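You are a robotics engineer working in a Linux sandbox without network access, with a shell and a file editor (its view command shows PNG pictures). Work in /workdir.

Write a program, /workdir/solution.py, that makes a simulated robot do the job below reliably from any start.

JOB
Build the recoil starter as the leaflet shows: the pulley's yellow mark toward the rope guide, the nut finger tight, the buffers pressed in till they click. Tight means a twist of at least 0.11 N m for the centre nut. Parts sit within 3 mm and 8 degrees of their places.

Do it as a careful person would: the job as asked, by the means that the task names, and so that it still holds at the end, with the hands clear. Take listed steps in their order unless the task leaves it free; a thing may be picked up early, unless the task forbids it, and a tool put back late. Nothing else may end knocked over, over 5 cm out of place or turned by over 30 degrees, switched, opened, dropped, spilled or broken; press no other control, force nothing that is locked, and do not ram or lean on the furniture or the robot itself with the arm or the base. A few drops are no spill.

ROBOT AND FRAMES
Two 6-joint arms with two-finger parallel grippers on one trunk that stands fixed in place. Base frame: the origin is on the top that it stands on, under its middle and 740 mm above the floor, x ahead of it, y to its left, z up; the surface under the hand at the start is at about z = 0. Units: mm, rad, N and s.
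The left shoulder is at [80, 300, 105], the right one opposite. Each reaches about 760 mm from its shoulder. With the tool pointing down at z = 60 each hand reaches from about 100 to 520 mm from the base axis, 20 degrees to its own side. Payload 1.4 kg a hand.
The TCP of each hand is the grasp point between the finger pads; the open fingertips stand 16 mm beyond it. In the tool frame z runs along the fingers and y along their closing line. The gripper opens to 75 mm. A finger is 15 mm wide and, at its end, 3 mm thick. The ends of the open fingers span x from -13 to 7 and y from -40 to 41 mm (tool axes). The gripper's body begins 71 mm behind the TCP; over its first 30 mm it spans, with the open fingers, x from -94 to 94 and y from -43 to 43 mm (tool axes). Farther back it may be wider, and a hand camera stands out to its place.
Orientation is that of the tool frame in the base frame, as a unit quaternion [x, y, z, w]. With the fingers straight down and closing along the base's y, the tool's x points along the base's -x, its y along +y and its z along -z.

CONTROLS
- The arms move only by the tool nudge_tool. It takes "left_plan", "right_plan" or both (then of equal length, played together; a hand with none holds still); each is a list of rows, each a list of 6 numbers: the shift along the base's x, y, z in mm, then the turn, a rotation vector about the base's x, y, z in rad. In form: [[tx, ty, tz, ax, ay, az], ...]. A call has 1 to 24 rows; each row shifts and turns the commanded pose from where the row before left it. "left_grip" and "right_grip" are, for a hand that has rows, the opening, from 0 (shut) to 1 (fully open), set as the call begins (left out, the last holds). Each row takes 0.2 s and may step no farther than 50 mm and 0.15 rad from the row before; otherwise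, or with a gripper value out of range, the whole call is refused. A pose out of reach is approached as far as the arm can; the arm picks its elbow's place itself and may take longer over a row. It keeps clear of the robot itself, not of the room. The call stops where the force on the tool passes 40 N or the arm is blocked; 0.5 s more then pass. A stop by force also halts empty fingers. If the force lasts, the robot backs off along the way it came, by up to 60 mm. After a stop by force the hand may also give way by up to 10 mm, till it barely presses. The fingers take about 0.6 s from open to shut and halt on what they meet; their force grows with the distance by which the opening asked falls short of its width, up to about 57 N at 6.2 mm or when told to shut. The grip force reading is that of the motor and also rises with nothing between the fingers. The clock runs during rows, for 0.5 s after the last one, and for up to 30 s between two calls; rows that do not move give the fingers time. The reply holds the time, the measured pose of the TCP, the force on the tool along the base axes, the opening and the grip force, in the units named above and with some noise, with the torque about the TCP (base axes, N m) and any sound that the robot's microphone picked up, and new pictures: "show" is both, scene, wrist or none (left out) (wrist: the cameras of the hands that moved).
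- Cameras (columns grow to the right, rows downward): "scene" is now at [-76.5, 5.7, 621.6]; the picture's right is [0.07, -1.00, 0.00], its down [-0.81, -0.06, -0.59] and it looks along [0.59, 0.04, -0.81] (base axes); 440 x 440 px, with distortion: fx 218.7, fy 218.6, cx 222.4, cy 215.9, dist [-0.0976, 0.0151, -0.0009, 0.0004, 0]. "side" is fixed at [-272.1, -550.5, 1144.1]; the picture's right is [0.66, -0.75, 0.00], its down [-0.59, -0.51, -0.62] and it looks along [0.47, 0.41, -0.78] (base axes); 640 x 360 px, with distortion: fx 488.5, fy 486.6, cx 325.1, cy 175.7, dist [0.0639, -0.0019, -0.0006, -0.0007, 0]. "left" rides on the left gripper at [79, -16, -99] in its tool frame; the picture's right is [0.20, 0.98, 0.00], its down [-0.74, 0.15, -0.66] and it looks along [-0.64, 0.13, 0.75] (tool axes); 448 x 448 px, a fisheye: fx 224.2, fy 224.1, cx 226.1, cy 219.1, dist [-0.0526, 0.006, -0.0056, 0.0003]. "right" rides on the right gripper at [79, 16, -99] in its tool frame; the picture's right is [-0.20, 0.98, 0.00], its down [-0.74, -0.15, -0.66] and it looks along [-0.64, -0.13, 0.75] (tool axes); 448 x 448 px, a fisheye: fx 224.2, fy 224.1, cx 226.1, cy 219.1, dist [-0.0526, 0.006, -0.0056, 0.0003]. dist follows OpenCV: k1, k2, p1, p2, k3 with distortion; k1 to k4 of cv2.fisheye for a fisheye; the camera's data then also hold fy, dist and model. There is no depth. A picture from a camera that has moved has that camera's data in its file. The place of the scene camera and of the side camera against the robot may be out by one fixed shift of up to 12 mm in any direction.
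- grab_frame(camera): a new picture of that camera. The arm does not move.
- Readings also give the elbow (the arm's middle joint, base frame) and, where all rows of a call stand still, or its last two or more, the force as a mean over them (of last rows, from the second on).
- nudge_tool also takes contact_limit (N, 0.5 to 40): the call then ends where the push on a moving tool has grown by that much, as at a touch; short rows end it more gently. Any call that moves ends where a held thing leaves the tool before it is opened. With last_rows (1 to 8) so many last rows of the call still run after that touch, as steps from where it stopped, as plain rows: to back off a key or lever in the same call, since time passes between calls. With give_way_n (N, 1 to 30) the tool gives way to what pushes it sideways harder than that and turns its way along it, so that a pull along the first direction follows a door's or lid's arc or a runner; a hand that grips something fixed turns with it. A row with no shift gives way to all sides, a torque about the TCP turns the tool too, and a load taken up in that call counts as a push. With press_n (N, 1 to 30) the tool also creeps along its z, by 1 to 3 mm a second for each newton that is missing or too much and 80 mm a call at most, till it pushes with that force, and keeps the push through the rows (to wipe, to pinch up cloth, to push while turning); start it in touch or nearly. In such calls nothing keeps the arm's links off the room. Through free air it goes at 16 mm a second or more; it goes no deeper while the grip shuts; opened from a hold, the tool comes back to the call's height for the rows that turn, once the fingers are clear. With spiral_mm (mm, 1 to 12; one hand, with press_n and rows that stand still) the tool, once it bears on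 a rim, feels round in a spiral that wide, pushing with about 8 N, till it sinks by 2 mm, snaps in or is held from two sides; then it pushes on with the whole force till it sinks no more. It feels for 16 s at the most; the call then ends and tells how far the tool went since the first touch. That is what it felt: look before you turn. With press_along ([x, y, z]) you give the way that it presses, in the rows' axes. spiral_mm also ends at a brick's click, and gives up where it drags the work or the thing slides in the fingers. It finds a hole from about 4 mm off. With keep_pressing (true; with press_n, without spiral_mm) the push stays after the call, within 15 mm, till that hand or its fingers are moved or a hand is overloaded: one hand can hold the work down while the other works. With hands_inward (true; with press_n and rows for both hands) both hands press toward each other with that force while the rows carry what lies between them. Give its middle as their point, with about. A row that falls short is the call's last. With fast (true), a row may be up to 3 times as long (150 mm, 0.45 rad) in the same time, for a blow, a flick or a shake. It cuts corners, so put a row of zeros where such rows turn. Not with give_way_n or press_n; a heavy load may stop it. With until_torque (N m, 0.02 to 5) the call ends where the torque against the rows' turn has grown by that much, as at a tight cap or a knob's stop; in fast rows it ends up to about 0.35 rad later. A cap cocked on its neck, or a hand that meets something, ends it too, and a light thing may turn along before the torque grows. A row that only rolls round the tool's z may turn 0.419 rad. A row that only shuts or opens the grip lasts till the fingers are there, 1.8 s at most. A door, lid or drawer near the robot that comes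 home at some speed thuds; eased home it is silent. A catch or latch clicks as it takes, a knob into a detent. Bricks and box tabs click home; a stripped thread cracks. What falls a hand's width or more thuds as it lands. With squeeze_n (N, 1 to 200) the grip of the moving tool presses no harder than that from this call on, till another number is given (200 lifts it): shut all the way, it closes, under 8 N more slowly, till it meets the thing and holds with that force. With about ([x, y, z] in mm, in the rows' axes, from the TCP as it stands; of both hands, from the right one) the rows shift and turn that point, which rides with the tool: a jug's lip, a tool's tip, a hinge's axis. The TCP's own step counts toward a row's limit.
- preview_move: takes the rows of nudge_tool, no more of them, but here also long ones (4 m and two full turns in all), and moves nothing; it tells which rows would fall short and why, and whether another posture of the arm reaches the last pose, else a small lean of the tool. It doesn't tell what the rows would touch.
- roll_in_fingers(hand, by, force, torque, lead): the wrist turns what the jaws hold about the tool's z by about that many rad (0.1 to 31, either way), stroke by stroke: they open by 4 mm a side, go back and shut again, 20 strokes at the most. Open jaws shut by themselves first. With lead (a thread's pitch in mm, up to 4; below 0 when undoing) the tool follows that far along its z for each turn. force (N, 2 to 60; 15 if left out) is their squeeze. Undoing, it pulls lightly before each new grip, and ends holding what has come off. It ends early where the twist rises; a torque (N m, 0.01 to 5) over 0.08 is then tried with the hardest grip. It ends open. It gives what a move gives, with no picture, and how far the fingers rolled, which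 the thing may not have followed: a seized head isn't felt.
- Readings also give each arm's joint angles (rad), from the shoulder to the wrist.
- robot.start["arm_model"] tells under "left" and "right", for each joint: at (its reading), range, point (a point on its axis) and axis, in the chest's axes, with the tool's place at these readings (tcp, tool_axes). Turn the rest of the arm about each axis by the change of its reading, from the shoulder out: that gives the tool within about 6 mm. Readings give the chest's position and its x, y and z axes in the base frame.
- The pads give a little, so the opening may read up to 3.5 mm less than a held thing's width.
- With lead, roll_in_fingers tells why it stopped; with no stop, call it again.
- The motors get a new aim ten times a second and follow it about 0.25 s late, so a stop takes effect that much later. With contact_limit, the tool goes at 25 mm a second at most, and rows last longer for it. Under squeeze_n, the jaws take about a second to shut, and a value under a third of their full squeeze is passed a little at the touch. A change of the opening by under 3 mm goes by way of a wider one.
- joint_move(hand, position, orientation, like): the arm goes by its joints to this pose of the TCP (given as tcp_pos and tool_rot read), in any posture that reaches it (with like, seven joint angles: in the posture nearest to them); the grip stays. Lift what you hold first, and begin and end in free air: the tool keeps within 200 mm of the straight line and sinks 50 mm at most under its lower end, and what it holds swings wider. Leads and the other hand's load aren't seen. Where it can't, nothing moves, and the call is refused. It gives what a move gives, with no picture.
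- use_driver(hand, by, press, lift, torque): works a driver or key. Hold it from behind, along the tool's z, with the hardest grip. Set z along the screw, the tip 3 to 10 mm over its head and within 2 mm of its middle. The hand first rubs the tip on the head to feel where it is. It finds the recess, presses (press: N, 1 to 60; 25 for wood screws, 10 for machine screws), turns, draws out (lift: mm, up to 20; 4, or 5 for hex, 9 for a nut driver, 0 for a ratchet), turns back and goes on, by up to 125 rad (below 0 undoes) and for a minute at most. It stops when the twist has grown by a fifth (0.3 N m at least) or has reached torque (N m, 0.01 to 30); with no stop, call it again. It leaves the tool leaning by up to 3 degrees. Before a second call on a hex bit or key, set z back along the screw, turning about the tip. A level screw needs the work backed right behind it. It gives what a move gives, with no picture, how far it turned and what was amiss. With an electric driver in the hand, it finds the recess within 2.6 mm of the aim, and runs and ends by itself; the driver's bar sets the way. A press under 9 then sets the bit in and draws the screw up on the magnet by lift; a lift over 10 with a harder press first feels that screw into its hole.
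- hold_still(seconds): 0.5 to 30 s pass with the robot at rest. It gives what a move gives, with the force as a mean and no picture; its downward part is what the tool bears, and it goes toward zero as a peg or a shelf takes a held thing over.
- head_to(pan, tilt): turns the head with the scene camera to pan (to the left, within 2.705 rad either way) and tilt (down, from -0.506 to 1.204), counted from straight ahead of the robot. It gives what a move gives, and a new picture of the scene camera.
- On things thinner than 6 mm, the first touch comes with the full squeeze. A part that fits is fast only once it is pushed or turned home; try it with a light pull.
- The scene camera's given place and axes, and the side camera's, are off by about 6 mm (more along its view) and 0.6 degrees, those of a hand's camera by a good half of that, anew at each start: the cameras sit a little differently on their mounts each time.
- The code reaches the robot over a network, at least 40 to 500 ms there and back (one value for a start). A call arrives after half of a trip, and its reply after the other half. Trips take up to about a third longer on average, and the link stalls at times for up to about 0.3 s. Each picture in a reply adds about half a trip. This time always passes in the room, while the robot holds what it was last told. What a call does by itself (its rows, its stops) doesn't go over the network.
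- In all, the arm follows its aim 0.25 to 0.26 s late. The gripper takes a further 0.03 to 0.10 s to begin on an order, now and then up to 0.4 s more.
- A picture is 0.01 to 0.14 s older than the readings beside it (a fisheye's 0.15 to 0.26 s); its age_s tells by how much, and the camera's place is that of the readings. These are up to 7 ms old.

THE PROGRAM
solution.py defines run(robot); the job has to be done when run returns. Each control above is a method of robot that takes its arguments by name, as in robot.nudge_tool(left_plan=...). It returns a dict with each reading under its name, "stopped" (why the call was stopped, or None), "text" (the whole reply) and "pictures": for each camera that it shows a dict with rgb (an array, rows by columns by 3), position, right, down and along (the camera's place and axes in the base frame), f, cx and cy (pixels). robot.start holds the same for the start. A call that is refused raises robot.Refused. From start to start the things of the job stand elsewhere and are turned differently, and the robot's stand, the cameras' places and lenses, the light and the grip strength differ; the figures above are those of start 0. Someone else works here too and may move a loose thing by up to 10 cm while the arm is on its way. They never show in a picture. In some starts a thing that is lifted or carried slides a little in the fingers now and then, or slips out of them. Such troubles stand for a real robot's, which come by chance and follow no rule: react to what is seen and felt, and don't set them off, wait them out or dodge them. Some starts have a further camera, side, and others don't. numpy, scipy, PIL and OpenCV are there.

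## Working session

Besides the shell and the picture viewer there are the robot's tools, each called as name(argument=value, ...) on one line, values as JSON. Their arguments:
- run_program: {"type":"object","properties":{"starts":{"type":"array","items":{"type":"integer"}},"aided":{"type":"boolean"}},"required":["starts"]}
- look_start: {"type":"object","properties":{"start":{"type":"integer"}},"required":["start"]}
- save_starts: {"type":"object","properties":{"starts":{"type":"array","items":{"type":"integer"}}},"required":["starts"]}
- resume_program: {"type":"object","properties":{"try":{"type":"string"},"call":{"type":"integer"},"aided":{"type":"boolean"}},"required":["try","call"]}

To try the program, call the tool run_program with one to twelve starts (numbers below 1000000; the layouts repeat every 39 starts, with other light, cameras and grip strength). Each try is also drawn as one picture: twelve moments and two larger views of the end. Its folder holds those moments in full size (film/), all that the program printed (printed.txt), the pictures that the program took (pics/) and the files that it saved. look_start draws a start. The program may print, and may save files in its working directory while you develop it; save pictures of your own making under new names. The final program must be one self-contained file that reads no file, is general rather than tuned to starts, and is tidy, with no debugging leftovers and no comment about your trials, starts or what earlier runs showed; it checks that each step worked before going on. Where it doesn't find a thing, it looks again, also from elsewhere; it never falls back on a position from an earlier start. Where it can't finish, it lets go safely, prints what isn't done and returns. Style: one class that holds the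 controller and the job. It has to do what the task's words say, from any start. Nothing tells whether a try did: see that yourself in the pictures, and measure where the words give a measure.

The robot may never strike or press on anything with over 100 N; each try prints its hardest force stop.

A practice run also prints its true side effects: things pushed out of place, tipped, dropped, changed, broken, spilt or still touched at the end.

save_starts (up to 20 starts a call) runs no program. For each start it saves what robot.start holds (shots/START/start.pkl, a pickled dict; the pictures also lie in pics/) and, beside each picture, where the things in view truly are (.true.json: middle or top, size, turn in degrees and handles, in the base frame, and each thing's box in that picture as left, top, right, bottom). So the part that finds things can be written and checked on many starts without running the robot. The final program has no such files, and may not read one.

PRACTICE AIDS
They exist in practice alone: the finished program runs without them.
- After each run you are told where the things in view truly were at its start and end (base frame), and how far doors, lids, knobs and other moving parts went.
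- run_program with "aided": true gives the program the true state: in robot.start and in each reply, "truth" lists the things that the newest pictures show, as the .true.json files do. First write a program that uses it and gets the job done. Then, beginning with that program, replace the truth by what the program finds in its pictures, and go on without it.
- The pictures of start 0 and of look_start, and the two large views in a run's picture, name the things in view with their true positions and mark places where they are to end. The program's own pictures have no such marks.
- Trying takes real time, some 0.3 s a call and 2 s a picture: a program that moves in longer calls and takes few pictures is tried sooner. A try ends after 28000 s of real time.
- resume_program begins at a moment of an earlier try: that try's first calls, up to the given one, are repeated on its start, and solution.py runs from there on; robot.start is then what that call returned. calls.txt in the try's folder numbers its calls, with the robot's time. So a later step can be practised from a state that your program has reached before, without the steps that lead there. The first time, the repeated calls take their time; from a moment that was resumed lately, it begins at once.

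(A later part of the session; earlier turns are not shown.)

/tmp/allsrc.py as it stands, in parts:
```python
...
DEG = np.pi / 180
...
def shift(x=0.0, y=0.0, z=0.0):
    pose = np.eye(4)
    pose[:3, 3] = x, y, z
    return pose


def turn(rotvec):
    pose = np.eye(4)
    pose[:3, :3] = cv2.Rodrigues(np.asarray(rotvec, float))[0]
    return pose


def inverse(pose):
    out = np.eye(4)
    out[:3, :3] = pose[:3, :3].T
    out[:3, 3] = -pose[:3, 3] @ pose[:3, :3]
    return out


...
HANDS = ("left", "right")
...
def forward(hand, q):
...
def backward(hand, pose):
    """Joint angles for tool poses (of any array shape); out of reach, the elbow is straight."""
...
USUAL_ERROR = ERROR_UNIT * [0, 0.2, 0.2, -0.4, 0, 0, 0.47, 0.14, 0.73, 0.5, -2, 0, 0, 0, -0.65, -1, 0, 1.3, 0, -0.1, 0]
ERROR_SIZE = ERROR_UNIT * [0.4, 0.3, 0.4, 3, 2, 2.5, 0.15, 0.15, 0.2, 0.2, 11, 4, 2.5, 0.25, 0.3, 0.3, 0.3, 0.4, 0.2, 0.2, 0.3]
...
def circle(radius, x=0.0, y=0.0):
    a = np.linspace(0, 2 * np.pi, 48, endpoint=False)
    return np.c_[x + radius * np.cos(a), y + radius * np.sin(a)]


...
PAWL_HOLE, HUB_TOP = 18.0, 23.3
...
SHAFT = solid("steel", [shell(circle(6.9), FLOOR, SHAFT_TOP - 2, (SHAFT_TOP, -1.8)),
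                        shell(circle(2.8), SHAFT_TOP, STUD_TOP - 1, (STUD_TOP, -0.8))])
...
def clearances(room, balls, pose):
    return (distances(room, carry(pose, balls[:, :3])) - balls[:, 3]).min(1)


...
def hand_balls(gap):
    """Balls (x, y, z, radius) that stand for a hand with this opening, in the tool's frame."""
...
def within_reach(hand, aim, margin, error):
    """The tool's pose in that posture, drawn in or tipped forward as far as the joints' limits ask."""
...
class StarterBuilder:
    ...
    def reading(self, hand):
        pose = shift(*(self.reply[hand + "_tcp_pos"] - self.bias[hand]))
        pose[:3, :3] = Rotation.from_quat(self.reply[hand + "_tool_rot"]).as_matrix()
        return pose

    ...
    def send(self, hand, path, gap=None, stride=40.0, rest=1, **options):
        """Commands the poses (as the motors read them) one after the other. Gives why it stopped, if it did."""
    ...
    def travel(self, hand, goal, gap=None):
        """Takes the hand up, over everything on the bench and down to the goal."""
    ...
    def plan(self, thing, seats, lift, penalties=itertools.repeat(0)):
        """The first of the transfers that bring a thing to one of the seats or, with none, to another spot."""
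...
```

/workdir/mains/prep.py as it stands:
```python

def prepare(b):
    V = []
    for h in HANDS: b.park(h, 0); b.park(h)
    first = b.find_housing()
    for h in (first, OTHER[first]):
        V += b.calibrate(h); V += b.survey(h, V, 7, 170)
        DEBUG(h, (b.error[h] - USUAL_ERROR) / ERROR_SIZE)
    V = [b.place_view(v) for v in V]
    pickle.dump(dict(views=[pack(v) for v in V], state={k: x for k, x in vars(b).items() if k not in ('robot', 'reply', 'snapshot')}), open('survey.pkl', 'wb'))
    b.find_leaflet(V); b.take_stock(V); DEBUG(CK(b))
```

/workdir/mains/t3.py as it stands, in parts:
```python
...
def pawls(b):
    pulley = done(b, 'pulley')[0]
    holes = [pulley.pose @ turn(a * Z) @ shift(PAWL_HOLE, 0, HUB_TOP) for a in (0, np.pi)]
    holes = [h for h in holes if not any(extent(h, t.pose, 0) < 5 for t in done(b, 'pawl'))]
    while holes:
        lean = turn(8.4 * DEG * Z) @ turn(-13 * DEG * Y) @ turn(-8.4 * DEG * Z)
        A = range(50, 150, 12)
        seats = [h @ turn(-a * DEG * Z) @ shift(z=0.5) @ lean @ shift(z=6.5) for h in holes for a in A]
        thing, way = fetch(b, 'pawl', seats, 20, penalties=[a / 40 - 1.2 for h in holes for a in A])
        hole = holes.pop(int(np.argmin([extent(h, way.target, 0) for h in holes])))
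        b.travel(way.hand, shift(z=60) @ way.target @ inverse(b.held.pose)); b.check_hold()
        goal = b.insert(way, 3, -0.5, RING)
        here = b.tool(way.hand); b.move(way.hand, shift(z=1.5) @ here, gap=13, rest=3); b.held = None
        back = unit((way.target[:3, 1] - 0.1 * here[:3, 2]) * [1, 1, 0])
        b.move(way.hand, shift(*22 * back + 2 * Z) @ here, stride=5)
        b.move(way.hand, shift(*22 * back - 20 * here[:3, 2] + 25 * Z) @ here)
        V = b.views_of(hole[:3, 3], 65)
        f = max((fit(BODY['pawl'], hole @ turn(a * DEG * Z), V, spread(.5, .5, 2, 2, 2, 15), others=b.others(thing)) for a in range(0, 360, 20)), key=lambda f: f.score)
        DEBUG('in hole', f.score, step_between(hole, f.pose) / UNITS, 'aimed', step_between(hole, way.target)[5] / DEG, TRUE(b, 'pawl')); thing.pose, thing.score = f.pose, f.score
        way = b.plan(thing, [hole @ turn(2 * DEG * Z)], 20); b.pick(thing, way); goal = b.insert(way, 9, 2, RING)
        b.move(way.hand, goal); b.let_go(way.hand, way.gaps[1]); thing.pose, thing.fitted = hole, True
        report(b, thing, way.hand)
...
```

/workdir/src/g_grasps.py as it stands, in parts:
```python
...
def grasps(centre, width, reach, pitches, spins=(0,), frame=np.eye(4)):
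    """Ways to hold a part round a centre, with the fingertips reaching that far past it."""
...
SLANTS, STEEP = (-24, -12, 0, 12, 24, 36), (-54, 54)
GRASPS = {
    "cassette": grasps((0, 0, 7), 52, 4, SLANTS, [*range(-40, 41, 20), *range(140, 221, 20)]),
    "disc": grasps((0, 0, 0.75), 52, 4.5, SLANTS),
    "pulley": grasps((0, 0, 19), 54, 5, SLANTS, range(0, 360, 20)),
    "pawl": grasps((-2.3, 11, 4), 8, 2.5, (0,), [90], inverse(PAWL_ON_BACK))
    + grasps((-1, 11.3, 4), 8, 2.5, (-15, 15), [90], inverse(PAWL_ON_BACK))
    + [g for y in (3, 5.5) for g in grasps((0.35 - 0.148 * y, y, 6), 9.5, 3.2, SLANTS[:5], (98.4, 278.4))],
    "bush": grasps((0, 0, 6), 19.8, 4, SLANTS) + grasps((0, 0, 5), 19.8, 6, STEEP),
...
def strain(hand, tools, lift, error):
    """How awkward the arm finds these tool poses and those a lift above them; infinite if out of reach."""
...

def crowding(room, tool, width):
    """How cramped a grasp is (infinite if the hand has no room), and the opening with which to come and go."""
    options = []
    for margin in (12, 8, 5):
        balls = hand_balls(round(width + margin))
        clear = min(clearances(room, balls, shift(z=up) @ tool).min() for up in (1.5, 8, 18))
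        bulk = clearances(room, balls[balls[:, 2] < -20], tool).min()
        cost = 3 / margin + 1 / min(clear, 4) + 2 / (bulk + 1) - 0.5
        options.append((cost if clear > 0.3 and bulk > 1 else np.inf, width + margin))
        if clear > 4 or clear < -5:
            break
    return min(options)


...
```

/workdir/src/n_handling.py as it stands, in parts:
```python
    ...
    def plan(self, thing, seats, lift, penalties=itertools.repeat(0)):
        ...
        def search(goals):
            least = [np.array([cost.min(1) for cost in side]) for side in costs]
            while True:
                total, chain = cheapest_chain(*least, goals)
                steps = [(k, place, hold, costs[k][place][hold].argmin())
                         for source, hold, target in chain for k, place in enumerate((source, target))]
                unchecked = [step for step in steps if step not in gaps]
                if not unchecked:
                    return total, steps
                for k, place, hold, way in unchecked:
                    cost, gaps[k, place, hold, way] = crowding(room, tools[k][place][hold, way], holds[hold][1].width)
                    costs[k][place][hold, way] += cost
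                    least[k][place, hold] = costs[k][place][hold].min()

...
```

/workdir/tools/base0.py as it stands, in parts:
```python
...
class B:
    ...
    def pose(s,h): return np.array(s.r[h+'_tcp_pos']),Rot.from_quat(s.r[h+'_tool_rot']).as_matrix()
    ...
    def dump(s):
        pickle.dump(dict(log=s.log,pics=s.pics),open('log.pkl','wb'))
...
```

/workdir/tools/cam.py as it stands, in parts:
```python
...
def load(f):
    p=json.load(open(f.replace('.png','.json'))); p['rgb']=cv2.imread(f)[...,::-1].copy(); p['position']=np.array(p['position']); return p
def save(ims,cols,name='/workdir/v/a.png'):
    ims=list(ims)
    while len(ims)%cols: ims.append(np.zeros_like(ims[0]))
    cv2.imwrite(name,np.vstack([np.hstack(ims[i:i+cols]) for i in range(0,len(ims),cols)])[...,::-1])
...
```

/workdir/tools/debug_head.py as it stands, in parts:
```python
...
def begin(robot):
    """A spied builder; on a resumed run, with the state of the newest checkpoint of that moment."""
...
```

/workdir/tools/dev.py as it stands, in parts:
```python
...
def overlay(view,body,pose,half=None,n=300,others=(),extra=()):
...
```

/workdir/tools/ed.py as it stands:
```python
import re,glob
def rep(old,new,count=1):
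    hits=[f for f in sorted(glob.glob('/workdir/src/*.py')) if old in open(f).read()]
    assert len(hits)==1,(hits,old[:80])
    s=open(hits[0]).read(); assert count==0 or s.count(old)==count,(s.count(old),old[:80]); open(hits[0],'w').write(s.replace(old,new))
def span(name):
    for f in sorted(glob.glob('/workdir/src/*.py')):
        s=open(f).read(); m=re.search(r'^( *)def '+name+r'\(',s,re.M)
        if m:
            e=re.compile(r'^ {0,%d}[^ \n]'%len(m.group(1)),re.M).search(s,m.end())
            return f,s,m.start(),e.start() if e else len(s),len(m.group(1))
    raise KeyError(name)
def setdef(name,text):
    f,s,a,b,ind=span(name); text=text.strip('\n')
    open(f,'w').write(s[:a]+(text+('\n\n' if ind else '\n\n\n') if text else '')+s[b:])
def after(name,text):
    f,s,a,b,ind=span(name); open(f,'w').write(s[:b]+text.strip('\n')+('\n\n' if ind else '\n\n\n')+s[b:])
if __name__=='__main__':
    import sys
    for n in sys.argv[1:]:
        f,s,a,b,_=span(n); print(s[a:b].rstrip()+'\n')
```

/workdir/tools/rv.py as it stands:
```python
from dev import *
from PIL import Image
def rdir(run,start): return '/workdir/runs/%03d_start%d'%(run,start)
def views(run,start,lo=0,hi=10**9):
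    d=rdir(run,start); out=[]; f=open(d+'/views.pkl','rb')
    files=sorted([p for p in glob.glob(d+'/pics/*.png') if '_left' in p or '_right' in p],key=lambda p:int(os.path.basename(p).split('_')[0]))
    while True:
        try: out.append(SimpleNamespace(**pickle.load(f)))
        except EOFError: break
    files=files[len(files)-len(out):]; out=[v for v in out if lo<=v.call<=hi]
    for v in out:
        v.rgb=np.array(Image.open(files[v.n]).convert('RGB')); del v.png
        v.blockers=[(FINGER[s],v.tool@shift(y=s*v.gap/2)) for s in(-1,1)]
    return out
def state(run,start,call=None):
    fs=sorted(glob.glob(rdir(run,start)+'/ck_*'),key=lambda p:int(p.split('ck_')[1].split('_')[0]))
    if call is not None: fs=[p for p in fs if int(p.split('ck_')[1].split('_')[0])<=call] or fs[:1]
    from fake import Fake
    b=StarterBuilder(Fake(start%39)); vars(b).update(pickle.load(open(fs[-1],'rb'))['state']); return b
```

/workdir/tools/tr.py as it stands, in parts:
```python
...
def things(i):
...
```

resume_program(try="012_start0", call=170, aided=true)

```text
start 0: the program ran to its end; ended at 423 s after 30 calls; force stops 0; side effects: none; picture: runs/017_start0/film.png
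truly, at the start (base frame, mm): spring cassette middle [176.0, 130.0, 6.0], turned -106.0 degrees; spring cover disc middle [292.0, 203.0, 19.0], turned -60.0 degrees; rope pulley middle [407.0, 304.0, 13.0], turned 180.0 degrees; pawl middle [208.0, 5.0, 4.0], turned -99.0 degrees; pawl middle [173.0, -7.0, 4.0], turned 96.0 degrees; friction bush middle [490.0, 20.0, 5.0], turned 124.0 degrees; pawl retainer middle [290.0, 344.0, 6.0], turned 61.0 degrees; rope guide middle [432.0, 173.0, 9.0], turned -143.0 degrees; air baffle middle [439.0, -154.0, 8.0], turned -81.0 degrees; centre nut middle [380.0, -323.0, 6.0], turned -130.0 degrees; corner buffer middle [443.0, 36.0, 11.0], turned 110.0 degrees; corner buffer middle [359.0, -116.0, 9.0], turned -29.0 degrees; corner buffer middle [508.0, 82.0, 11.0], turned 66.0 degrees; corner buffer middle [433.0, -21.0, 11.0], turned 104.0 degrees; shim board middle [292.0, 203.0, 9.0], turned -60.0 degrees; starter parts board middle [249.0, -227.0, 12.0], turned -95.0 degrees
truly, at the end (base frame, mm): rope pulley middle [340.0, 40.0, 48.0], turned -89.0 degrees; pawl middle [345.0, 19.0, 60.0], turned -128.0 degrees; pawl middle [173.0, -7.0, 4.0], turned 96.0 degrees; friction bush middle [490.0, 20.0, 5.0], turned 124.0 degrees; pawl retainer middle [290.0, 344.0, 6.0], turned 61.0 degrees; rope guide middle [432.0, 173.0, 9.0], turned -143.0 degrees; air baffle middle [439.0, -154.0, 8.0], turned -81.0 degrees; centre nut middle [380.0, -323.0, 6.0], turned -130.0 degrees; corner buffer middle [443.0, 36.0, 11.0], turned 110.0 degrees; corner buffer middle [359.0, -116.0, 9.0], turned -29.0 degrees; corner buffer middle [508.0, 82.0, 11.0], turned 66.0 degrees; corner buffer middle [433.0, -21.0, 11.0], turned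 104.0 degrees; shim board middle [292.0, 203.0, 9.0], turned -60.0 degrees; starter parts board middle [249.0, -227.0, 12.0], turned -95.0 degrees; starter leaflet middle [639.0, 40.0, 133.0], turned -90.0 degrees
Traceback (most recent call last):
  File "solution.py", line 1632, in run
    pawls(b)
    ~~~~~^^^
  File "solution.py", line 1621, in pawls
    way = b.plan(thing, [hole @ turn(2 * DEG * Z)], 20); b.pick(thing, way); goal = b.insert(way, 9, 2, RING)
  File "solution.py", line 1438, in plan
    raise NoWay(f"there is no way to take the {kind}")
<run_path>.NoWay: there is no way to take the pawl
```

```bash
cd /workdir; ./lg 17 0 200 | grep -v 'lower\|hover'
```

```text
[c200] in hole 0.63 [ -0.8 0.12 0.8 -0.14 -3.09 -36.86] aimed -49.81 [([345.0, 19.0, 60.0], -128.0, 9), ([173.0, -7.0, 4.0], 96.0, 90)]
[c200] plan pawl inf []
```

```bash
cd /workdir; cat > /tmp/t.py <<'E'
from rv import *
b=state(12,0,170)
pulley=next(t for t in b.things if t.kind=='pulley')
hole=pulley.pose @ shift(PAWL_HOLE, 0, HUB_TOP)
room=b.room(None)
for k,g in list(enumerate(GRASPS['pawl']))[3:]:
  o=[]
  for a in (-70,-50,-37,2):
    T=hole@turn(a*DEG*Z)@g.pose
    c=clearances(room,hand_balls(14),shift(z=1.5)@T)
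    o.append('%4.1f r%d %.1f %.1f'%(c.min(),room.blocks[c.argmin()][3],*[strain(h,T,20,b.error[h]) for h in HANDS]))
  print(k,' | '.join(o))
E
./py /tmp/t.py; cat tools/tr.py
```

```text
3  1.5 r1 inf 0.1 |  2.3 r1 inf 0.4 |  0.9 r7 inf inf |  0.9 r7 inf inf
4  1.9 r1 inf 0.1 |  2.2 r7 inf 0.3 |  0.8 r7 inf 1.2 | -0.1 r3 inf inf
5  2.1 r1 0.6 0.2 |  1.8 r7 0.6 0.3 |  0.3 r7 0.6 0.3 |  0.2 r7 0.3 1.4
6  3.1 r3 0.1 0.5 |  0.4 r3 0.1 0.3 | -2.1 r3 0.1 0.2 |  0.4 r3 0.1 0.1
7 -1.5 r3 0.1 2.9 | -3.1 r3 0.1 0.3 | -1.0 r3 0.1 0.2 | -0.2 r3 0.1 0.1
8 -3.0 r3 inf inf | -2.2 r7 inf 0.3 | -2.3 r7 inf 0.1 |  0.5 r3 0.2 inf
9 -0.9 r3 inf 2.0 | -2.8 r3 inf 0.3 | -1.5 r3 inf 0.1 |  0.3 r3 inf inf
10 -3.1 r3 inf 0.3 | -1.8 r3 inf 0.3 | -1.4 r3 inf 0.2 | -0.1 r3 inf inf
11 -1.2 r3 inf 0.2 | -2.6 r3 inf 0.3 | -0.8 r3 inf 0.4 |  0.7 r7 inf inf
12  1.4 r1 inf 0.1 | -0.7 r3 inf 0.4 | -0.9 r3 inf 2.0 | -0.3 r3 inf inf
13  1.6 r1 inf 0.1 |  0.6 r1 inf 0.4 |  1.9 r1 inf inf |  0.8 r7 inf inf
14  2.3 r1 inf 0.1 |  1.2 r1 inf 0.3 |  2.2 r1 inf 1.3 | -0.1 r3 inf inf
15  2.2 r1 0.6 0.2 |  1.6 r1 0.7 0.3 |  2.1 r1 0.6 0.3 |  0.3 r7 0.3 1.7
16  3.1 r1 0.1 0.5 |  2.9 r3 0.1 0.3 | -0.0 r3 0.1 0.2 | -0.3 r3 0.1 0.1
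17 -1.1 r3 0.1 2.7 | -1.4 r3 0.1 0.3 | -2.5 r3 0.1 0.2 |  0.2 r7 0.1 0.1
18 -2.7 r3 inf inf | -3.3 r3 inf 0.3 | -1.1 r7 inf 0.1 | -0.3 r3 0.2 inf
19 -3.3 r3 inf 1.9 | -2.0 r3 inf 0.3 | -2.4 r3 inf 0.1 |  0.1 r7 inf inf
20 -2.1 r3 inf 0.3 | -3.3 r3 inf 0.3 | -0.7 r3 inf 0.2 | -0.1 r3 inf inf
21  0.8 r3 inf 0.2 | -2.3 r3 inf 0.3 | -0.8 r3 inf 0.4 |  0.3 r3 inf inf
22  1.5 r1 inf 0.1 |  1.3 r1 inf 0.4 | -0.1 r3 inf 2.0 |  0.7 r3 inf inf
import json, pickle, numpy as np
def things(i):
    T={}
    for c in ['scene','left','right','side']:
        try:
            for t in json.load(open(f'/workdir/shots/{i}/pics/000_{c}.true.json'))['things']:
                T[(t['name'],tuple(t.get('centre',())))]=t
        except FileNotFoundError: pass
    return [T[k] for k in sorted(T)]
```

```bash
cd /workdir; cat > /tmp/e.py <<'E'
from ed import *
setdef('crowding','''
def crowding(room, tool, width, leaving):
    """How cramped a grasp is (infinite if the hand has no room), and the opening with which to come or go."""
    options = []
    for margin in (12, 8, 5, 1.5)[:3 + leaving]:
        balls = hand_balls(round(width + margin))
        clear = min(clearances(room, balls, shift(z=up) @ tool).min() for up in (1.5, 8, 18))
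        bulk = clearances(room, balls[balls[:, 2] < -20], tool).min()
        cost = 3 / margin + 1 / min(clear, 4) + 2 / (bulk + 1) - 0.5
        options.append((cost if clear > 0.3 and bulk > 1 else np.inf, width + max(margin, 4)))
        if clear > 4 or clear < -6:
            break
    return min(options)
''')
rep("holds[hold][1].width)","holds[hold][1].width, k)")
rep("    + [g for y in (3, 5.5) for g in grasps((0.35 - 0.148 * y, y, 6), 9.5, 3.2, SLANTS[:5], (98.4, 278.4))],","    + grasps((-0.3, 4.5, 6), 9.5, 3.2, SLANTS[:5], (98.4, 278.4)) + grasps((-1.6, 10.5, 6), 8.5, 3.2, SLANTS[:5], (100, 280)),")
E
./py /tmp/e.py; ./py /tmp/t.py | tail -10
cat > /tmp/t2.py <<'E'
from rv import *
from tr import things
b=state(12,0,170)
rng=np.random.default_rng(0)
for t in b.things:
    if not t.fitted: t.pose=None
pul=next(t for t in b.things if t.kind=='pulley'); th=next(t for t in b.things if t.kind=='pawl')
import io,contextlib,re
for i in range(39):
    T=[t for t in things(i) if 'leaflet' in t['name'] and 'starter' in t['name']]
    if not T: print(i,'none'); continue
    L=T[0]; yaw=L['yaw']*DEG
    H=shift(*L['centre'][:2])@turn(yaw*Z)@shift(y=-299)
    for t in b.things:
        if t.fitted: t.pose=H@inverse(b.housing)@t.pose
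    b.housing=H; b.error={h:USUAL_ERROR+ERROR_SIZE*rng.normal(size=21) for h in HANDS}
    o=[]
    for k in (0,1):
      hole=pul.pose@turn(k*np.pi*Z)@shift(PAWL_HOLE,0,HUB_TOP)
      for a in (38,50,75,100,140):
        th.pose=hole@turn(-a*DEG*Z); s=io.StringIO(); b.free_spots=lambda t:[]
        with contextlib.redirect_stdout(s):
            try: b.plan(th,[hole@turn(2*DEG*Z)],17)
            except NoWay: pass
        o.append(float(s.getvalue().split()[2]))
    print(i,H[:2,3].round(),round(L['yaw']),np.array(o).round(1))
E
./py /tmp/t2.py
```

```text
13  2.8 r1 inf 0.1 |  0.9 r1 inf 0.6 |  1.3 r1 inf inf |  0.7 r7 inf inf
14  2.8 r1 inf 0.1 |  1.9 r1 inf 0.3 |  2.1 r1 inf 1.8 |  0.7 r7 inf inf
15  2.0 r1 1.0 0.2 |  1.6 r1 1.1 0.3 |  1.9 r1 0.9 0.4 | -0.2 r3 0.3 inf
16  2.3 r1 0.1 0.4 |  2.1 r1 0.1 0.3 |  3.0 r1 0.1 0.2 | -0.4 r7 0.1 0.1
17  1.5 r1 0.1 2.2 |  0.9 r3 0.1 0.3 | -1.5 r3 0.1 0.2 | -0.4 r3 0.1 0.1
18 -2.8 r3 inf inf | -2.1 r3 inf 0.3 | -2.7 r3 inf 0.1 | -0.1 r7 0.2 inf
19 -0.6 r3 inf 1.4 | -3.3 r3 inf 0.3 | -0.9 r3 inf 0.1 | -0.2 r3 0.3 inf
20 -3.3 r3 inf 0.3 | -1.0 r3 inf 0.3 | -1.9 r3 inf 0.2 |  0.1 r3 inf inf
21  2.0 r3 inf 0.2 |  0.8 r3 inf 0.3 |  0.4 r3 inf 0.5 |  0.4 r3 inf inf
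22  2.6 r1 inf 0.1 |  0.6 r1 inf 0.5 |  1.2 r1 inf 2.5 |  0.7 r7 inf inf
0 none
1 [ 340. -160.] -88 [5.5 5.6 5.5 5.3 inf 5.  5.2 5.1 5.1 inf]
2 none
3 none
4 none
5 none
6 [289. -97.] -89 [5.3 5.5 5.4 5.3 7.4 5.  5.2 5.1 4.8 4.5]
7 [ 334. -135.] -87 [5.7 5.9 6.1 5.7 inf 5.  5.2 5.3 6.6 4.7]
8 none
9 [ 339. -160.] -90 [5.6 5.8 5.8 5.6 inf 5.  5.2 5.2 5.4 inf]
10 none
11 none
12 none
13 none
14 none
15 none
16 none
17 none
18 none
19 none
20 none
21 none
22 none
23 none
24 none
25 none
26 none
27 none
28 [ 331. -120.] -86 [5.5 5.6 5.5 5.4 inf 5.  5.2 5.1 5.2 5. ]
29 none
30 none
31 none
32 none
33 none
34 [ 298. -136.] -90 [5.6 5.8 5.6 5.5 inf 5.  5.3 5.2 5.  4.5]
35 none
36 [ 286. -117.] -94 [5.4 5.6 5.5 7.2 inf 5.  5.3 5.1 4.8 4.5]
37 none
38 none
```

```bash
cd /workdir; sed -i 's/A = range(50, 150, 12)/A = range(54, 125, 12)/; s/spread(.5, .5, 2, 2, 2, 15)/spread(.5, .5, 2, 5, 5, 15)/; s/\[hole @ turn(2 \* DEG \* Z)\], 20)/[hole @ turn(2 * DEG * Z)], 17)/' mains/t3.py; CK="12:0:170 12:1:199 12:6:183" ./build mains/prep.py mains/t3.py
```

```text
1639 solution.py
```

resume_program(try="012_start0", call=170, aided=true)

```text
start 0: the program ran to its end; ended at 480 s after 62 calls; force stops 0; side effects: none; picture: runs/018_start0/film.png
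truly, at the start (base frame, mm): spring cassette middle [176.0, 130.0, 6.0], turned -106.0 degrees; spring cover disc middle [292.0, 203.0, 19.0], turned -60.0 degrees; rope pulley middle [407.0, 304.0, 13.0], turned 180.0 degrees; pawl middle [208.0, 5.0, 4.0], turned -99.0 degrees; pawl middle [173.0, -7.0, 4.0], turned 96.0 degrees; friction bush middle [490.0, 20.0, 5.0], turned 124.0 degrees; pawl retainer middle [290.0, 344.0, 6.0], turned 61.0 degrees; rope guide middle [432.0, 173.0, 9.0], turned -143.0 degrees; air baffle middle [439.0, -154.0, 8.0], turned -81.0 degrees; centre nut middle [380.0, -323.0, 6.0], turned -130.0 degrees; corner buffer middle [443.0, 36.0, 11.0], turned 110.0 degrees; corner buffer middle [359.0, -116.0, 9.0], turned -29.0 degrees; corner buffer middle [508.0, 82.0, 11.0], turned 66.0 degrees; corner buffer middle [433.0, -21.0, 11.0], turned 104.0 degrees; shim board middle [292.0, 203.0, 9.0], turned -60.0 degrees; starter parts board middle [249.0, -227.0, 12.0], turned -95.0 degrees
truly, at the end (base frame, mm): rope pulley middle [340.0, 40.0, 48.0], turned -101.0 degrees; pawl middle [346.0, 24.0, 66.0], turned 124.0 degrees; pawl middle [173.0, -7.0, 4.0], turned 96.0 degrees; friction bush middle [490.0, 20.0, 5.0], turned 124.0 degrees; pawl retainer middle [290.0, 344.0, 6.0], turned 61.0 degrees; air baffle middle [439.0, -154.0, 8.0], turned -81.0 degrees; centre nut middle [380.0, -323.0, 6.0], turned -130.0 degrees; corner buffer middle [443.0, 36.0, 11.0], turned 110.0 degrees; corner buffer middle [359.0, -116.0, 9.0], turned -29.0 degrees; corner buffer middle [508.0, 82.0, 11.0], turned 66.0 degrees; corner buffer middle [433.0, -21.0, 11.0], turned 104.0 degrees; cylinder barrel middle [255.0, -428.0, 30.0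], turned -90.0 degrees; new piston middle [250.0, -520.0, 18.0], turned -90.0 degrees; shim board middle [292.0, 203.0, 9.0], turned -60.0 degrees; starter parts board middle [249.0, -227.0, 12.0], turned -95.0 degrees; piston pin middle [245.0, -592.0, 16.0], turned -90.0 degrees
 'pawl', seats, 20, penalties=[a / 40 - 1.2 for h in holes for a in A])
                 ~~~~~^^^^^^^^^^^^^^^^^^^^^^^^^^^^^^^^^^^^^^^^^^^^^^^^^^^^^^^^^^^^^^^^^^^^^^^^^^
  File "solution.py", line 1594, in fetch
    way = b.plan(thing, seats, lift, **k)
  File "solution.py", line 1438, in plan
    raise NoWay(f"there is no way to take the {kind}")
<run_path>.NoWay: there is no way to take the pawl
```

```bash
cd /workdir; ./lg 18 0 200 | grep -v 'lower\|hover'
```

```text
[c204] in hole 0.23 [ 0.59 -0.16 1.37 -0.56 0.83 -33.33] aimed -53.81 [([348.0, 22.0, 64.0], 130.0, 90), ([173.0, -7.0, 4.0], 96.0, 90)]
[c204] plan pawl 5.86 [('left', 0, 16, ([11., 3., 19.]), 20.5), ('left', 1, 16, ([ 7., 10., 53.]), 12.5)]
[c215] gripped 8.80 32.20 [-0.86 -0.17 -1.72 -0.18 -0.24 -0.19]
[c218] in hand 0.26 65 [ 0.08 -0.03 0.02 -0.15 0.03 -0.33] gap 7.60
[c224] insert pawl (0, 0, 0) 0.33
[c228] placed pawl 0.45 [-0.04 0.19 0.92 -0.27 -0.06 -0.57] [([346.0, 24.0, 66.0], 124.0, 180), ([173.0, -7.0, 4.0], 96.0, 90)] [([340.0, 40.0, 48.0], -101.0, 0)]
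[c228] CK cpu 6
[c232] located pawl 0.58 [185.59 -9.12 4.88] tilt 90.31 [([346.0, 24.0, 66.0], 124.0, 180), ([173.0, -7.0, 4.0], 96.0, 90)]
[c232] plan pawl inf []
```

```bash
cd /workdir; ./lg 18 0 170 | head -16; ./rw 18 0 right 192 201
cat > /tmp/t.py <<'E'
from rv import *
b=state(12,0,170)
pulley=next(t for t in b.things if t.kind=='pulley')
hole=pulley.pose @ shift(PAWL_HOLE, 0, HUB_TOP)
V=views(18,0,188,204)
print([(v.call,[(t['centre'],t['yaw'],t['tilt']) for t in v.truth if t['name'] in('pawl','rope pulley')]) for v in V])
save([overlay(v,SHAFT,b.housing,half=70,n=400) for v in V[-3:]],3)
E
./py /tmp/t.py
```

```text
[c170] resumed 357.70
[c174] located pawl 0.63 [221.82 1.77 3.49] tilt 90.18 [([208.0, 5.0, 4.0], -99.0, 90), ([173.0, -7.0, 4.0], 96.0, 90)]
[c174] plan pawl 5.24 [('right', 0, 1, ([-14., -4., 13.]), 20), ('right', 1, 1, ([ 75., 30., -86.]), 13)]
[c179] hover 0.61 94 [ 1.04 0.23 0.01 -0.02 0.05 1.53]
[c185] gripped 8.20 37.70 [-1.43 -0.06 0.59 0.09 -0.09 -0.04]
[c189] in hand 0.58 77 [-0.42 -0.01 -0.09 -0.13 0.07 0.54] gap 8.20
[c191] in hand 0.55 67 [ 0.07 -0.01 0.02 -0.21 0.17 0.25] gap 8.20
[c196] lower -5.42 [ 1.31 0.36 -1.19 0.62 -0.97 0.07] [0.0, -0.2, 1.4] None
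[c197] lower -6.00 [ 1.4 0.35 -1.49 0.77 -1.01 0.07] [-0.1, 0.7, 0.8] None
[c197] insert pawl (0, 0, 0) -1.49
[c204] in hole 0.23 [ 0.59 -0.16 1.37 -0.56 0.83 -33.33] aimed -53.81 [([348.0, 22.0, 64.0], 130.0, 90), ([173.0, -7.0, 4.0], 96.0, 90)]
[c204] plan pawl 5.86 [('left', 0, 16, ([11., 3., 19.]), 20.5), ('left', 1, 16, ([ 7., 10., 53.]), 12.5)]
[c209] hover 0.17 73 [ 1.87 -0.29 0.07 -0. 0.01 0.66]
[c215] gripped 8.80 32.20 [-0.86 -0.17 -1.72 -0.18 -0.24 -0.19]
[c218] in hand 0.26 65 [ 0.08 -0.03 0.02 -0.15 0.03 -0.33] gap 7.60
[c223] lower -0.86 [0.94 0.03 0.84 0.18 0.04 0.03] [1.3, -1.1, 0.1] None
192 {'plan': ([-1.52,-1.24,-1.38,-0.01,-0.01,0.0],2)} tcp_pos: [351.1,7.0,72.2] wrist_force: [0.2,0.7,-0.1] torque: [-0.01,0.0,-0.01] finger_gap: 8.2 grip_force: 37.6 right joints allow a turn about the tool's z of: [0.524,-3.491]
193 {'plan': ([-0.72,-1.04,-0.78,0.0,-0.0,-0.0],2)} tcp_pos: [349.5,6.4,70.4] wrist_force: [-0.6,0.9,1.8] torque: [-0.02,0.04,-0.01] finger_gap: 8.2 grip_force: 37.5 right joints allow a turn about the tool's z of: [0.524,-3.491]
194 {'plan': ([0.88,-0.44,1.02,-0.0,0.01,-0.0],2)} tcp_pos: [349.7,5.3,68.8] wrist_force: [0.1,0.3,-0.5] torque: [0.02,-0.01,-0.02] finger_gap: 8.2 grip_force: 37.4 right joints allow a turn about the tool's z of: [0.524,-3.491]
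195 {'plan': ([0.68,0.66,2.62,0.01,-0.01,0.0],2)} tcp_pos: [350.1,6.1,72.5] wrist_force: [-0.6,-0.4,0.0] torque: [0.02,0.01,0.03] finger_gap: 8.2 grip_force: 37.3 right joints allow a turn about the tool's z of: [0.524,-3.491]
196 {'plan': ([0.14,-0.12,-12.03,-0.0,0.01,-0.0],5)} tcp_pos: [351.7,6.4,64.7] wrist_force: [0.0,-0.2,1.4] torque: [-0.04,0.02,-0.03] finger_gap: 8.2 grip_force: 37.3 right joints allow a turn about the tool's z of: [0.524,-3.491]
197 {'plan': ([-0.01,0.0,-0.58,0.0,-0.0,-0.0],2)} tcp_pos: [351.8,6.4,64.4] wrist_force: [-0.1,0.7,0.8] torque: [-0.01,0.01,-0.01] finger_gap: 8.2 grip_force: 37.6 right joints allow a turn about the tool's z of: [0.524,-3.491]
198 {'plan': ([1.59,0.42,6.01,0.01,-0.02,0.0],4),'grip': 0.17333333333333334} tcp_pos: [353.1,6.0,66.3] wrist_force: [0.0,1.0,1.0] mean force: [0.12,0.36,-0.33] torque: [0.0,0.01,0.02] finger_gap: 13.0 grip_force: 0.1 right joints allow a turn about the tool's z of: [0.524,-3.491]
199 {'plan': ([11.4,-18.75,0.34,0.0,0.0,0.0],6)} tcp_pos: [363.4,-13.1,65.6] wrist_force: [-0.7,0.0,0.4] torque: [0.0,0.0,0.03] finger_gap: 13.0 grip_force: 0.2 right joints allow a turn about the tool's z of: [0.524,-3.491]
200 {'plan': ([-9.55,-16.99,27.01,0.0,0.0,0.0],2)} tcp_pos: [355.0,-30.0,94.2] wrist_force: [-0.7,-0.3,0.0] torque: [0.02,0.03,0.01] finger_gap: 13.0 grip_force: 0.1 right joints allow a turn about the tool's z of: [0.524,-3.491]
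201 {'plan': ([-11.78,45.24,30.43,-1.2,0.44,0.38],19),'grip': 1.0} tcp_pos: [343.1,14.7,124.2] wrist_force: [0.4,0.5,-0.6] torque: [-0.01,0.0,-0.05] finger_gap: 74.7 grip_force: 0.1 right joints allow a turn about the tool's z of: [1.047,-3.142]
[(189, [([340.0, 40.0, 48.0], -90.0, 0), ([346.0, 19.0, 122.0], -143.0, 14), ([173.0, -7.0, 4.0], 96.0, 90)]), (191, [([340.0, 40.0, 48.0], -90.0, 0), ([346.0, 19.0, 73.0], -144.0, 14), ([173.0, -7.0, 4.0], 96.0, 90)]), (202, [([340.0, 40.0, 48.0], -90.0, 0), ([348.0, 22.0, 64.0], 130.0, 90), ([173.0, -7.0, 4.0], 96.0, 90)]), (204, [([340.0, 40.0, 48.0], -90.0, 0), ([348.0, 22.0, 64.0], 130.0, 90), ([173.0, -7.0, 4.0], 96.0, 90)])]
```

View /workdir/v/a.png

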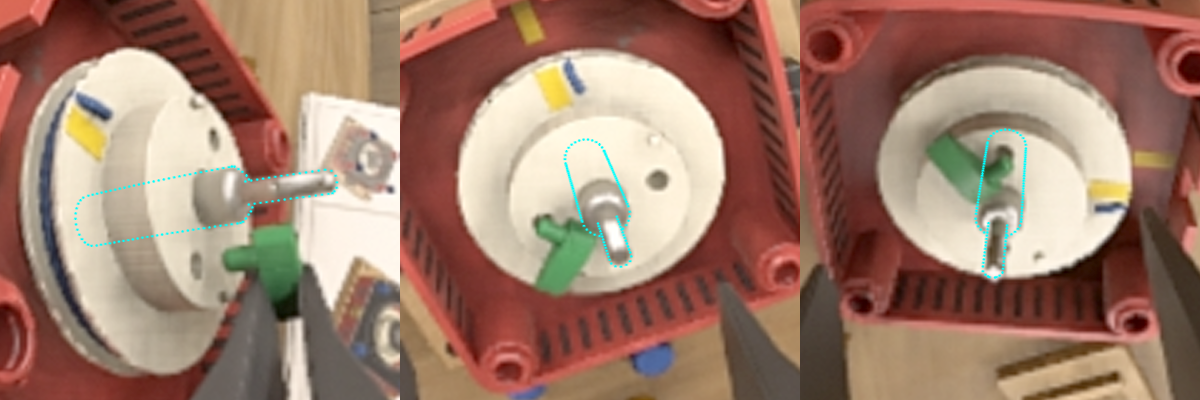

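```bash
cd /workdir; sed -n '180,184p' runs/018_start0/calls.txt | cut -c1-400; sed -n '1,16p' runs/018_start0/raw.txt; cat mains/touch.py | head -30
```

```text
180 388.5 s nudge_tool
181 389.6 s nudge_tool
182 390.7 s nudge_tool
183 391.8 s nudge_tool
184 392.9 s nudge_tool
# 171 nudge_tool {'left_plan': ([-131.06, -30.72, -85.92, -0.03, 0.14, 0.12], 8), 'left_grip': 1.0}
time_s: 360.3
left_tcp_pos: [217.8, 21.2, 61.3]
left_tool_rot: [0.016, 1.0, -0.012, 0.021]
left_wrist_force: [0.6, -0.1, 0.1]
left_torque: [0.01, -0.01, -0.01]
left_finger_gap: 74.9
left_grip_force: 0.1
left_joint angles: [0.956, 0.265, 0.0, 1.773, 1.061, 1.59, 0.925]
left_elbow: [108.2, 225.6, 359.2]
right_tcp_pos: [124.7, -408.0, 159.9]
right_tool_rot: [0.47, 0.874, -0.075, 0.103]
right_wrist_force: [0.8, -0.2, -0.3]
right_torque: [0.0, -0.03, 0.02]
right_finger_gap: 75.0
right_grip_force: 0.0

def run(robot):
    R, b, resumed = begin(robot)
    try:
        if not resumed:
            V = []
            for h in HANDS: b.park(h, 0); b.park(h)
            first = b.find_housing()
            for h in (first, OTHER[first]):
                V += b.calibrate(h, h == first); V += b.survey(h, V, 7, 170)
                DEBUG(h, b.error[h] / ERROR_SIZE)
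            V = [b.place_view(v) for v in V]
            pickle.dump(dict(views=[pack(v) for v in V], state={k: x for k, x in vars(b).items() if k not in ('robot', 'reply', 'snapshot')}), open('survey.pkl', 'wb'))
            b.find_leaflet(V); b.take_stock(V); DEBUG(CK(b))
        h = 'left'
        spot = carry(b.housing, [-77, -36, PLATE_TOP])
        P = b.viewpoint(h, spot, TIP + 50, 0, 0, 0.6); b.travel(h, P, 0); b.look(h)
        def st(tag): DEBUG(tag, 'tip', carry(b.tool(h), TIP * Z) - spot, 'lag', step_between(b.reading(h), b.command[h]) / UNITS, 'F', b.reply[h + '_wrist_force'], b.reply[h + '_torque'], b.reply['stopped'])
        P = shift(z=-44) @ P; b.settle(h, P); st('above')
        for dz in (-2, -2, -2, -2, -2, -4, -4, -4, 4, 4, 4):
            P = shift(z=dz) @ P; b.move(h, P, stride=2, rest=2); st(dz)
        for d in (X, X, X, -X, -X, -X, -X, Y, Y, Y, -Y, -Y, -Y, -Y):
            P = shift(*1.5 * d) @ P; b.move(h, P, stride=2, rest=2); st(d)
        for dz in (2, 2, 2, 2):
            P = shift(z=dz) @ P; b.move(h, P, stride=2, rest=2); st(dz)
        b.move(h, shift(z=-12) @ P, stride=1.5, contact_limit=3); st('limit3')
        b.move(h, shift(z=50) @ P); st('up')
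    except Exception: print(traceback.format_exc()[-600:])
```

```bash
cd /workdir; cat > mains/fric.py <<'E'
def run(robot):
    R, b, resumed = begin(robot); rng = np.random.default_rng(1); D = []
    try:
        for h, P in (('left', (-0.7, 400, 130, 0.05, 0, 0.5)), ('left', (-0.9, 260, 70, 0, 0, -0.5)), ('right', (0.45, 330, 130, 1.3, 0.5, -1.5))):
            b.travel(h, within_reach(h, P, 0.15, b.error[h]))
            b.command[h] = b.reading(h); q0 = q = backward(h, b.command[h]); S = []
            for k in range(50):
                if k < 25: q = q + rng.normal(size=6) * np.array([.006, .006, .008, .012, .012, .015]) * rng.choice([0.4, 1, 1.5]) - 0.15 * (q - q0)
                else: q = backward(h, shift(*rng.normal(size=3) * [1.5, 1.5, 4]) @ b.command[h])
                b.send(h, [forward(h, q)]); S.append((q, backward(h, b.reading(h)), np.delete(b.reply[h + '_joint angles'], 2), b.reply[h + '_wrist_force'], b.reply[h + '_torque']))
                if k % 8 == 0:
                    b.send(h, [], rest=5); S.append((q, backward(h, b.reading(h)), np.delete(b.reply[h + '_joint angles'], 2), b.reply[h + '_wrist_force'], b.reply[h + '_torque']))
            D.append((h, S))
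        pickle.dump(D, open('fric.pkl', 'wb'))
    except Exception: print(traceback.format_exc()[-400:])
E
CK="12:0:170" ./build mains/prep.py mains/fric.py
```

```text
1604 solution.py
```

resume_program(try="012_start0", call=170)

```text
start 0: the program ran to its end; ended at 577 s after 177 calls; force stops 0; side effects: none; picture: runs/019_start0/film.png
truly, at the start (base frame, mm): spring cassette middle [176.0, 130.0, 6.0], turned -106.0 degrees; spring cover disc middle [292.0, 203.0, 19.0], turned -60.0 degrees; rope pulley middle [407.0, 304.0, 13.0], turned 180.0 degrees; pawl middle [208.0, 5.0, 4.0], turned -99.0 degrees; pawl middle [173.0, -7.0, 4.0], turned 96.0 degrees; friction bush middle [490.0, 20.0, 5.0], turned 124.0 degrees; pawl retainer middle [290.0, 344.0, 6.0], turned 61.0 degrees; rope guide middle [432.0, 173.0, 9.0], turned -143.0 degrees; air baffle middle [439.0, -154.0, 8.0], turned -81.0 degrees; centre nut middle [380.0, -323.0, 6.0], turned -130.0 degrees; corner buffer middle [443.0, 36.0, 11.0], turned 110.0 degrees; corner buffer middle [359.0, -116.0, 9.0], turned -29.0 degrees; corner buffer middle [508.0, 82.0, 11.0], turned 66.0 degrees; corner buffer middle [433.0, -21.0, 11.0], turned 104.0 degrees; shim board middle [292.0, 203.0, 9.0], turned -60.0 degrees; starter parts board middle [249.0, -227.0, 12.0], turned -95.0 degrees
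truly, at the end (base frame, mm): rope pulley middle [340.0, 40.0, 48.0], turned -90.0 degrees; pawl middle [208.0, 5.0, 4.0], turned -99.0 degrees; pawl middle [173.0, -7.0, 4.0], turned 96.0 degrees; friction bush middle [490.0, 20.0, 5.0], turned 124.0 degrees; pawl retainer middle [290.0, 344.0, 6.0], turned 61.0 degrees; rope guide middle [432.0, 173.0, 9.0], turned -143.0 degrees; air baffle middle [439.0, -154.0, 8.0], turned -81.0 degrees; centre nut middle [380.0, -323.0, 6.0], turned -130.0 degrees; corner buffer middle [443.0, 36.0, 11.0], turned 110.0 degrees; corner buffer middle [359.0, -116.0, 9.0], turned -29.0 degrees; corner buffer middle [508.0, 82.0, 11.0], turned 66.0 degrees; corner buffer middle [433.0, -21.0, 11.0], turned 104.0 degrees; shim board middle [292.0, 203.0, 9.0], turned -60.0 degrees; starter leaflet middle [639.0, 40.0, 133.0], turned -90.0 degrees; starter parts board middle [249.0, -227.0, 12.0], turned -95.0 degrees; cylinder barrel middle [255.0, -428.0, 30.0], turned -90.0 degrees
```

```bash
cd /workdir; cat > /tmp/t.py <<'E'
from dev import *
D=pickle.load(open('/workdir/runs/019_start0/fric.pkl','rb'))
ims=[]
for h,S in D:
    c=np.array([s[0] for s in S]); m=np.array([s[1] for s in S]); j=np.array([s[2] for s in S]); m=(m+j+(m-j).mean(0))/2
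    for k in range(6):
        im=np.full((200,520,3),255,np.uint8)
        for a,col in ((c[:,k]-c[:,k].mean(),(255,0,0)),(m[:,k]-m[:,k].mean(),(0,0,255))):
            p=np.int32(np.c_[np.arange(len(a))*9+4,100-a*(5000 if k<3 else 2500)]); cv2.polylines(im,[p],False,col,1,cv2.LINE_AA)
        ims.append(im)
save([ims[6*d+k] for k in range(6) for d in range(3)],3)
E
./py /tmp/t.py
```

```text
(no output)
```

View /workdir/v/a.png

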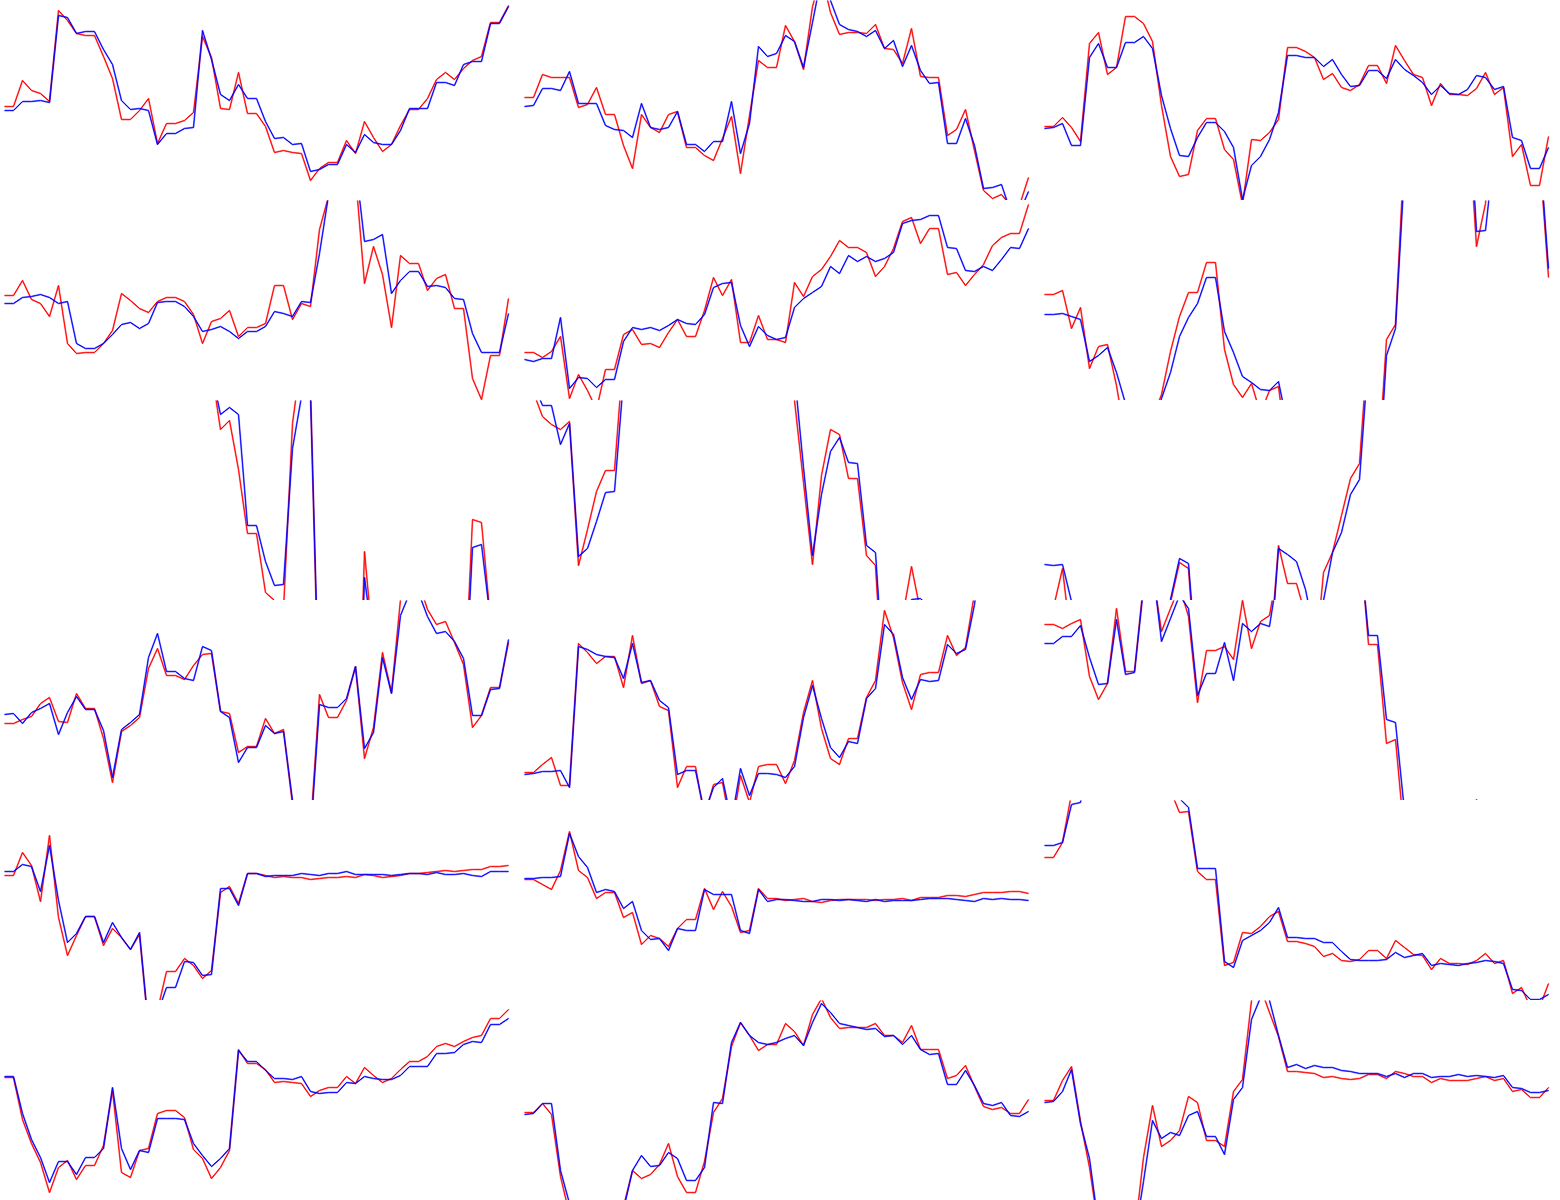

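```bash
cd /workdir; cat > /tmp/t.py <<'E'
from dev import *
D=pickle.load(open('/workdir/runs/019_start0/fric.pkl','rb'))
ims=[np.full((260,400,3),255,np.uint8) for k in range(6)]
for (h,S),col in zip(D,((255,0,0),(0,150,0),(0,0,255))):
    c=np.array([s[0] for s in S]); m=np.array([s[1] for s in S]); j=np.array([s[2] for s in S]); print('read noise',(m-j).std(0)*1e3); m=(m+j+(m-j).mean(0))/2
    lag=c-m; lag-=lag.mean(0); e=lag[:-1]+np.diff(c,axis=0)
    for k in range(6):
        im=ims[k]; cv2.line(im,(0,130),(400,130),(200,)*3); cv2.line(im,(200,0),(200,260),(200,)*3)
        for a,b in zip(e[:,k],lag[1:,k]): cv2.circle(im,(int(200+a*8000),int(130-b*12000)),2,col,-1)
    print(lag.std(0)*1e3)
save(ims,3)
E
./py /tmp/t.py
```

```text
read noise [0.54 1.3  1.49 1.25 1.05 0.95]
[1.7  3.58 4.31 2.97 2.26 2.57]
read noise [0.87 1.12 1.02 0.99 0.94 1.16]
[2.13 2.78 3.76 3.   2.43 3.27]
read noise [0.81 0.99 0.91 2.18 1.23 1.16]
[2.39 4.49 4.12 5.87 2.87 3.11]
```

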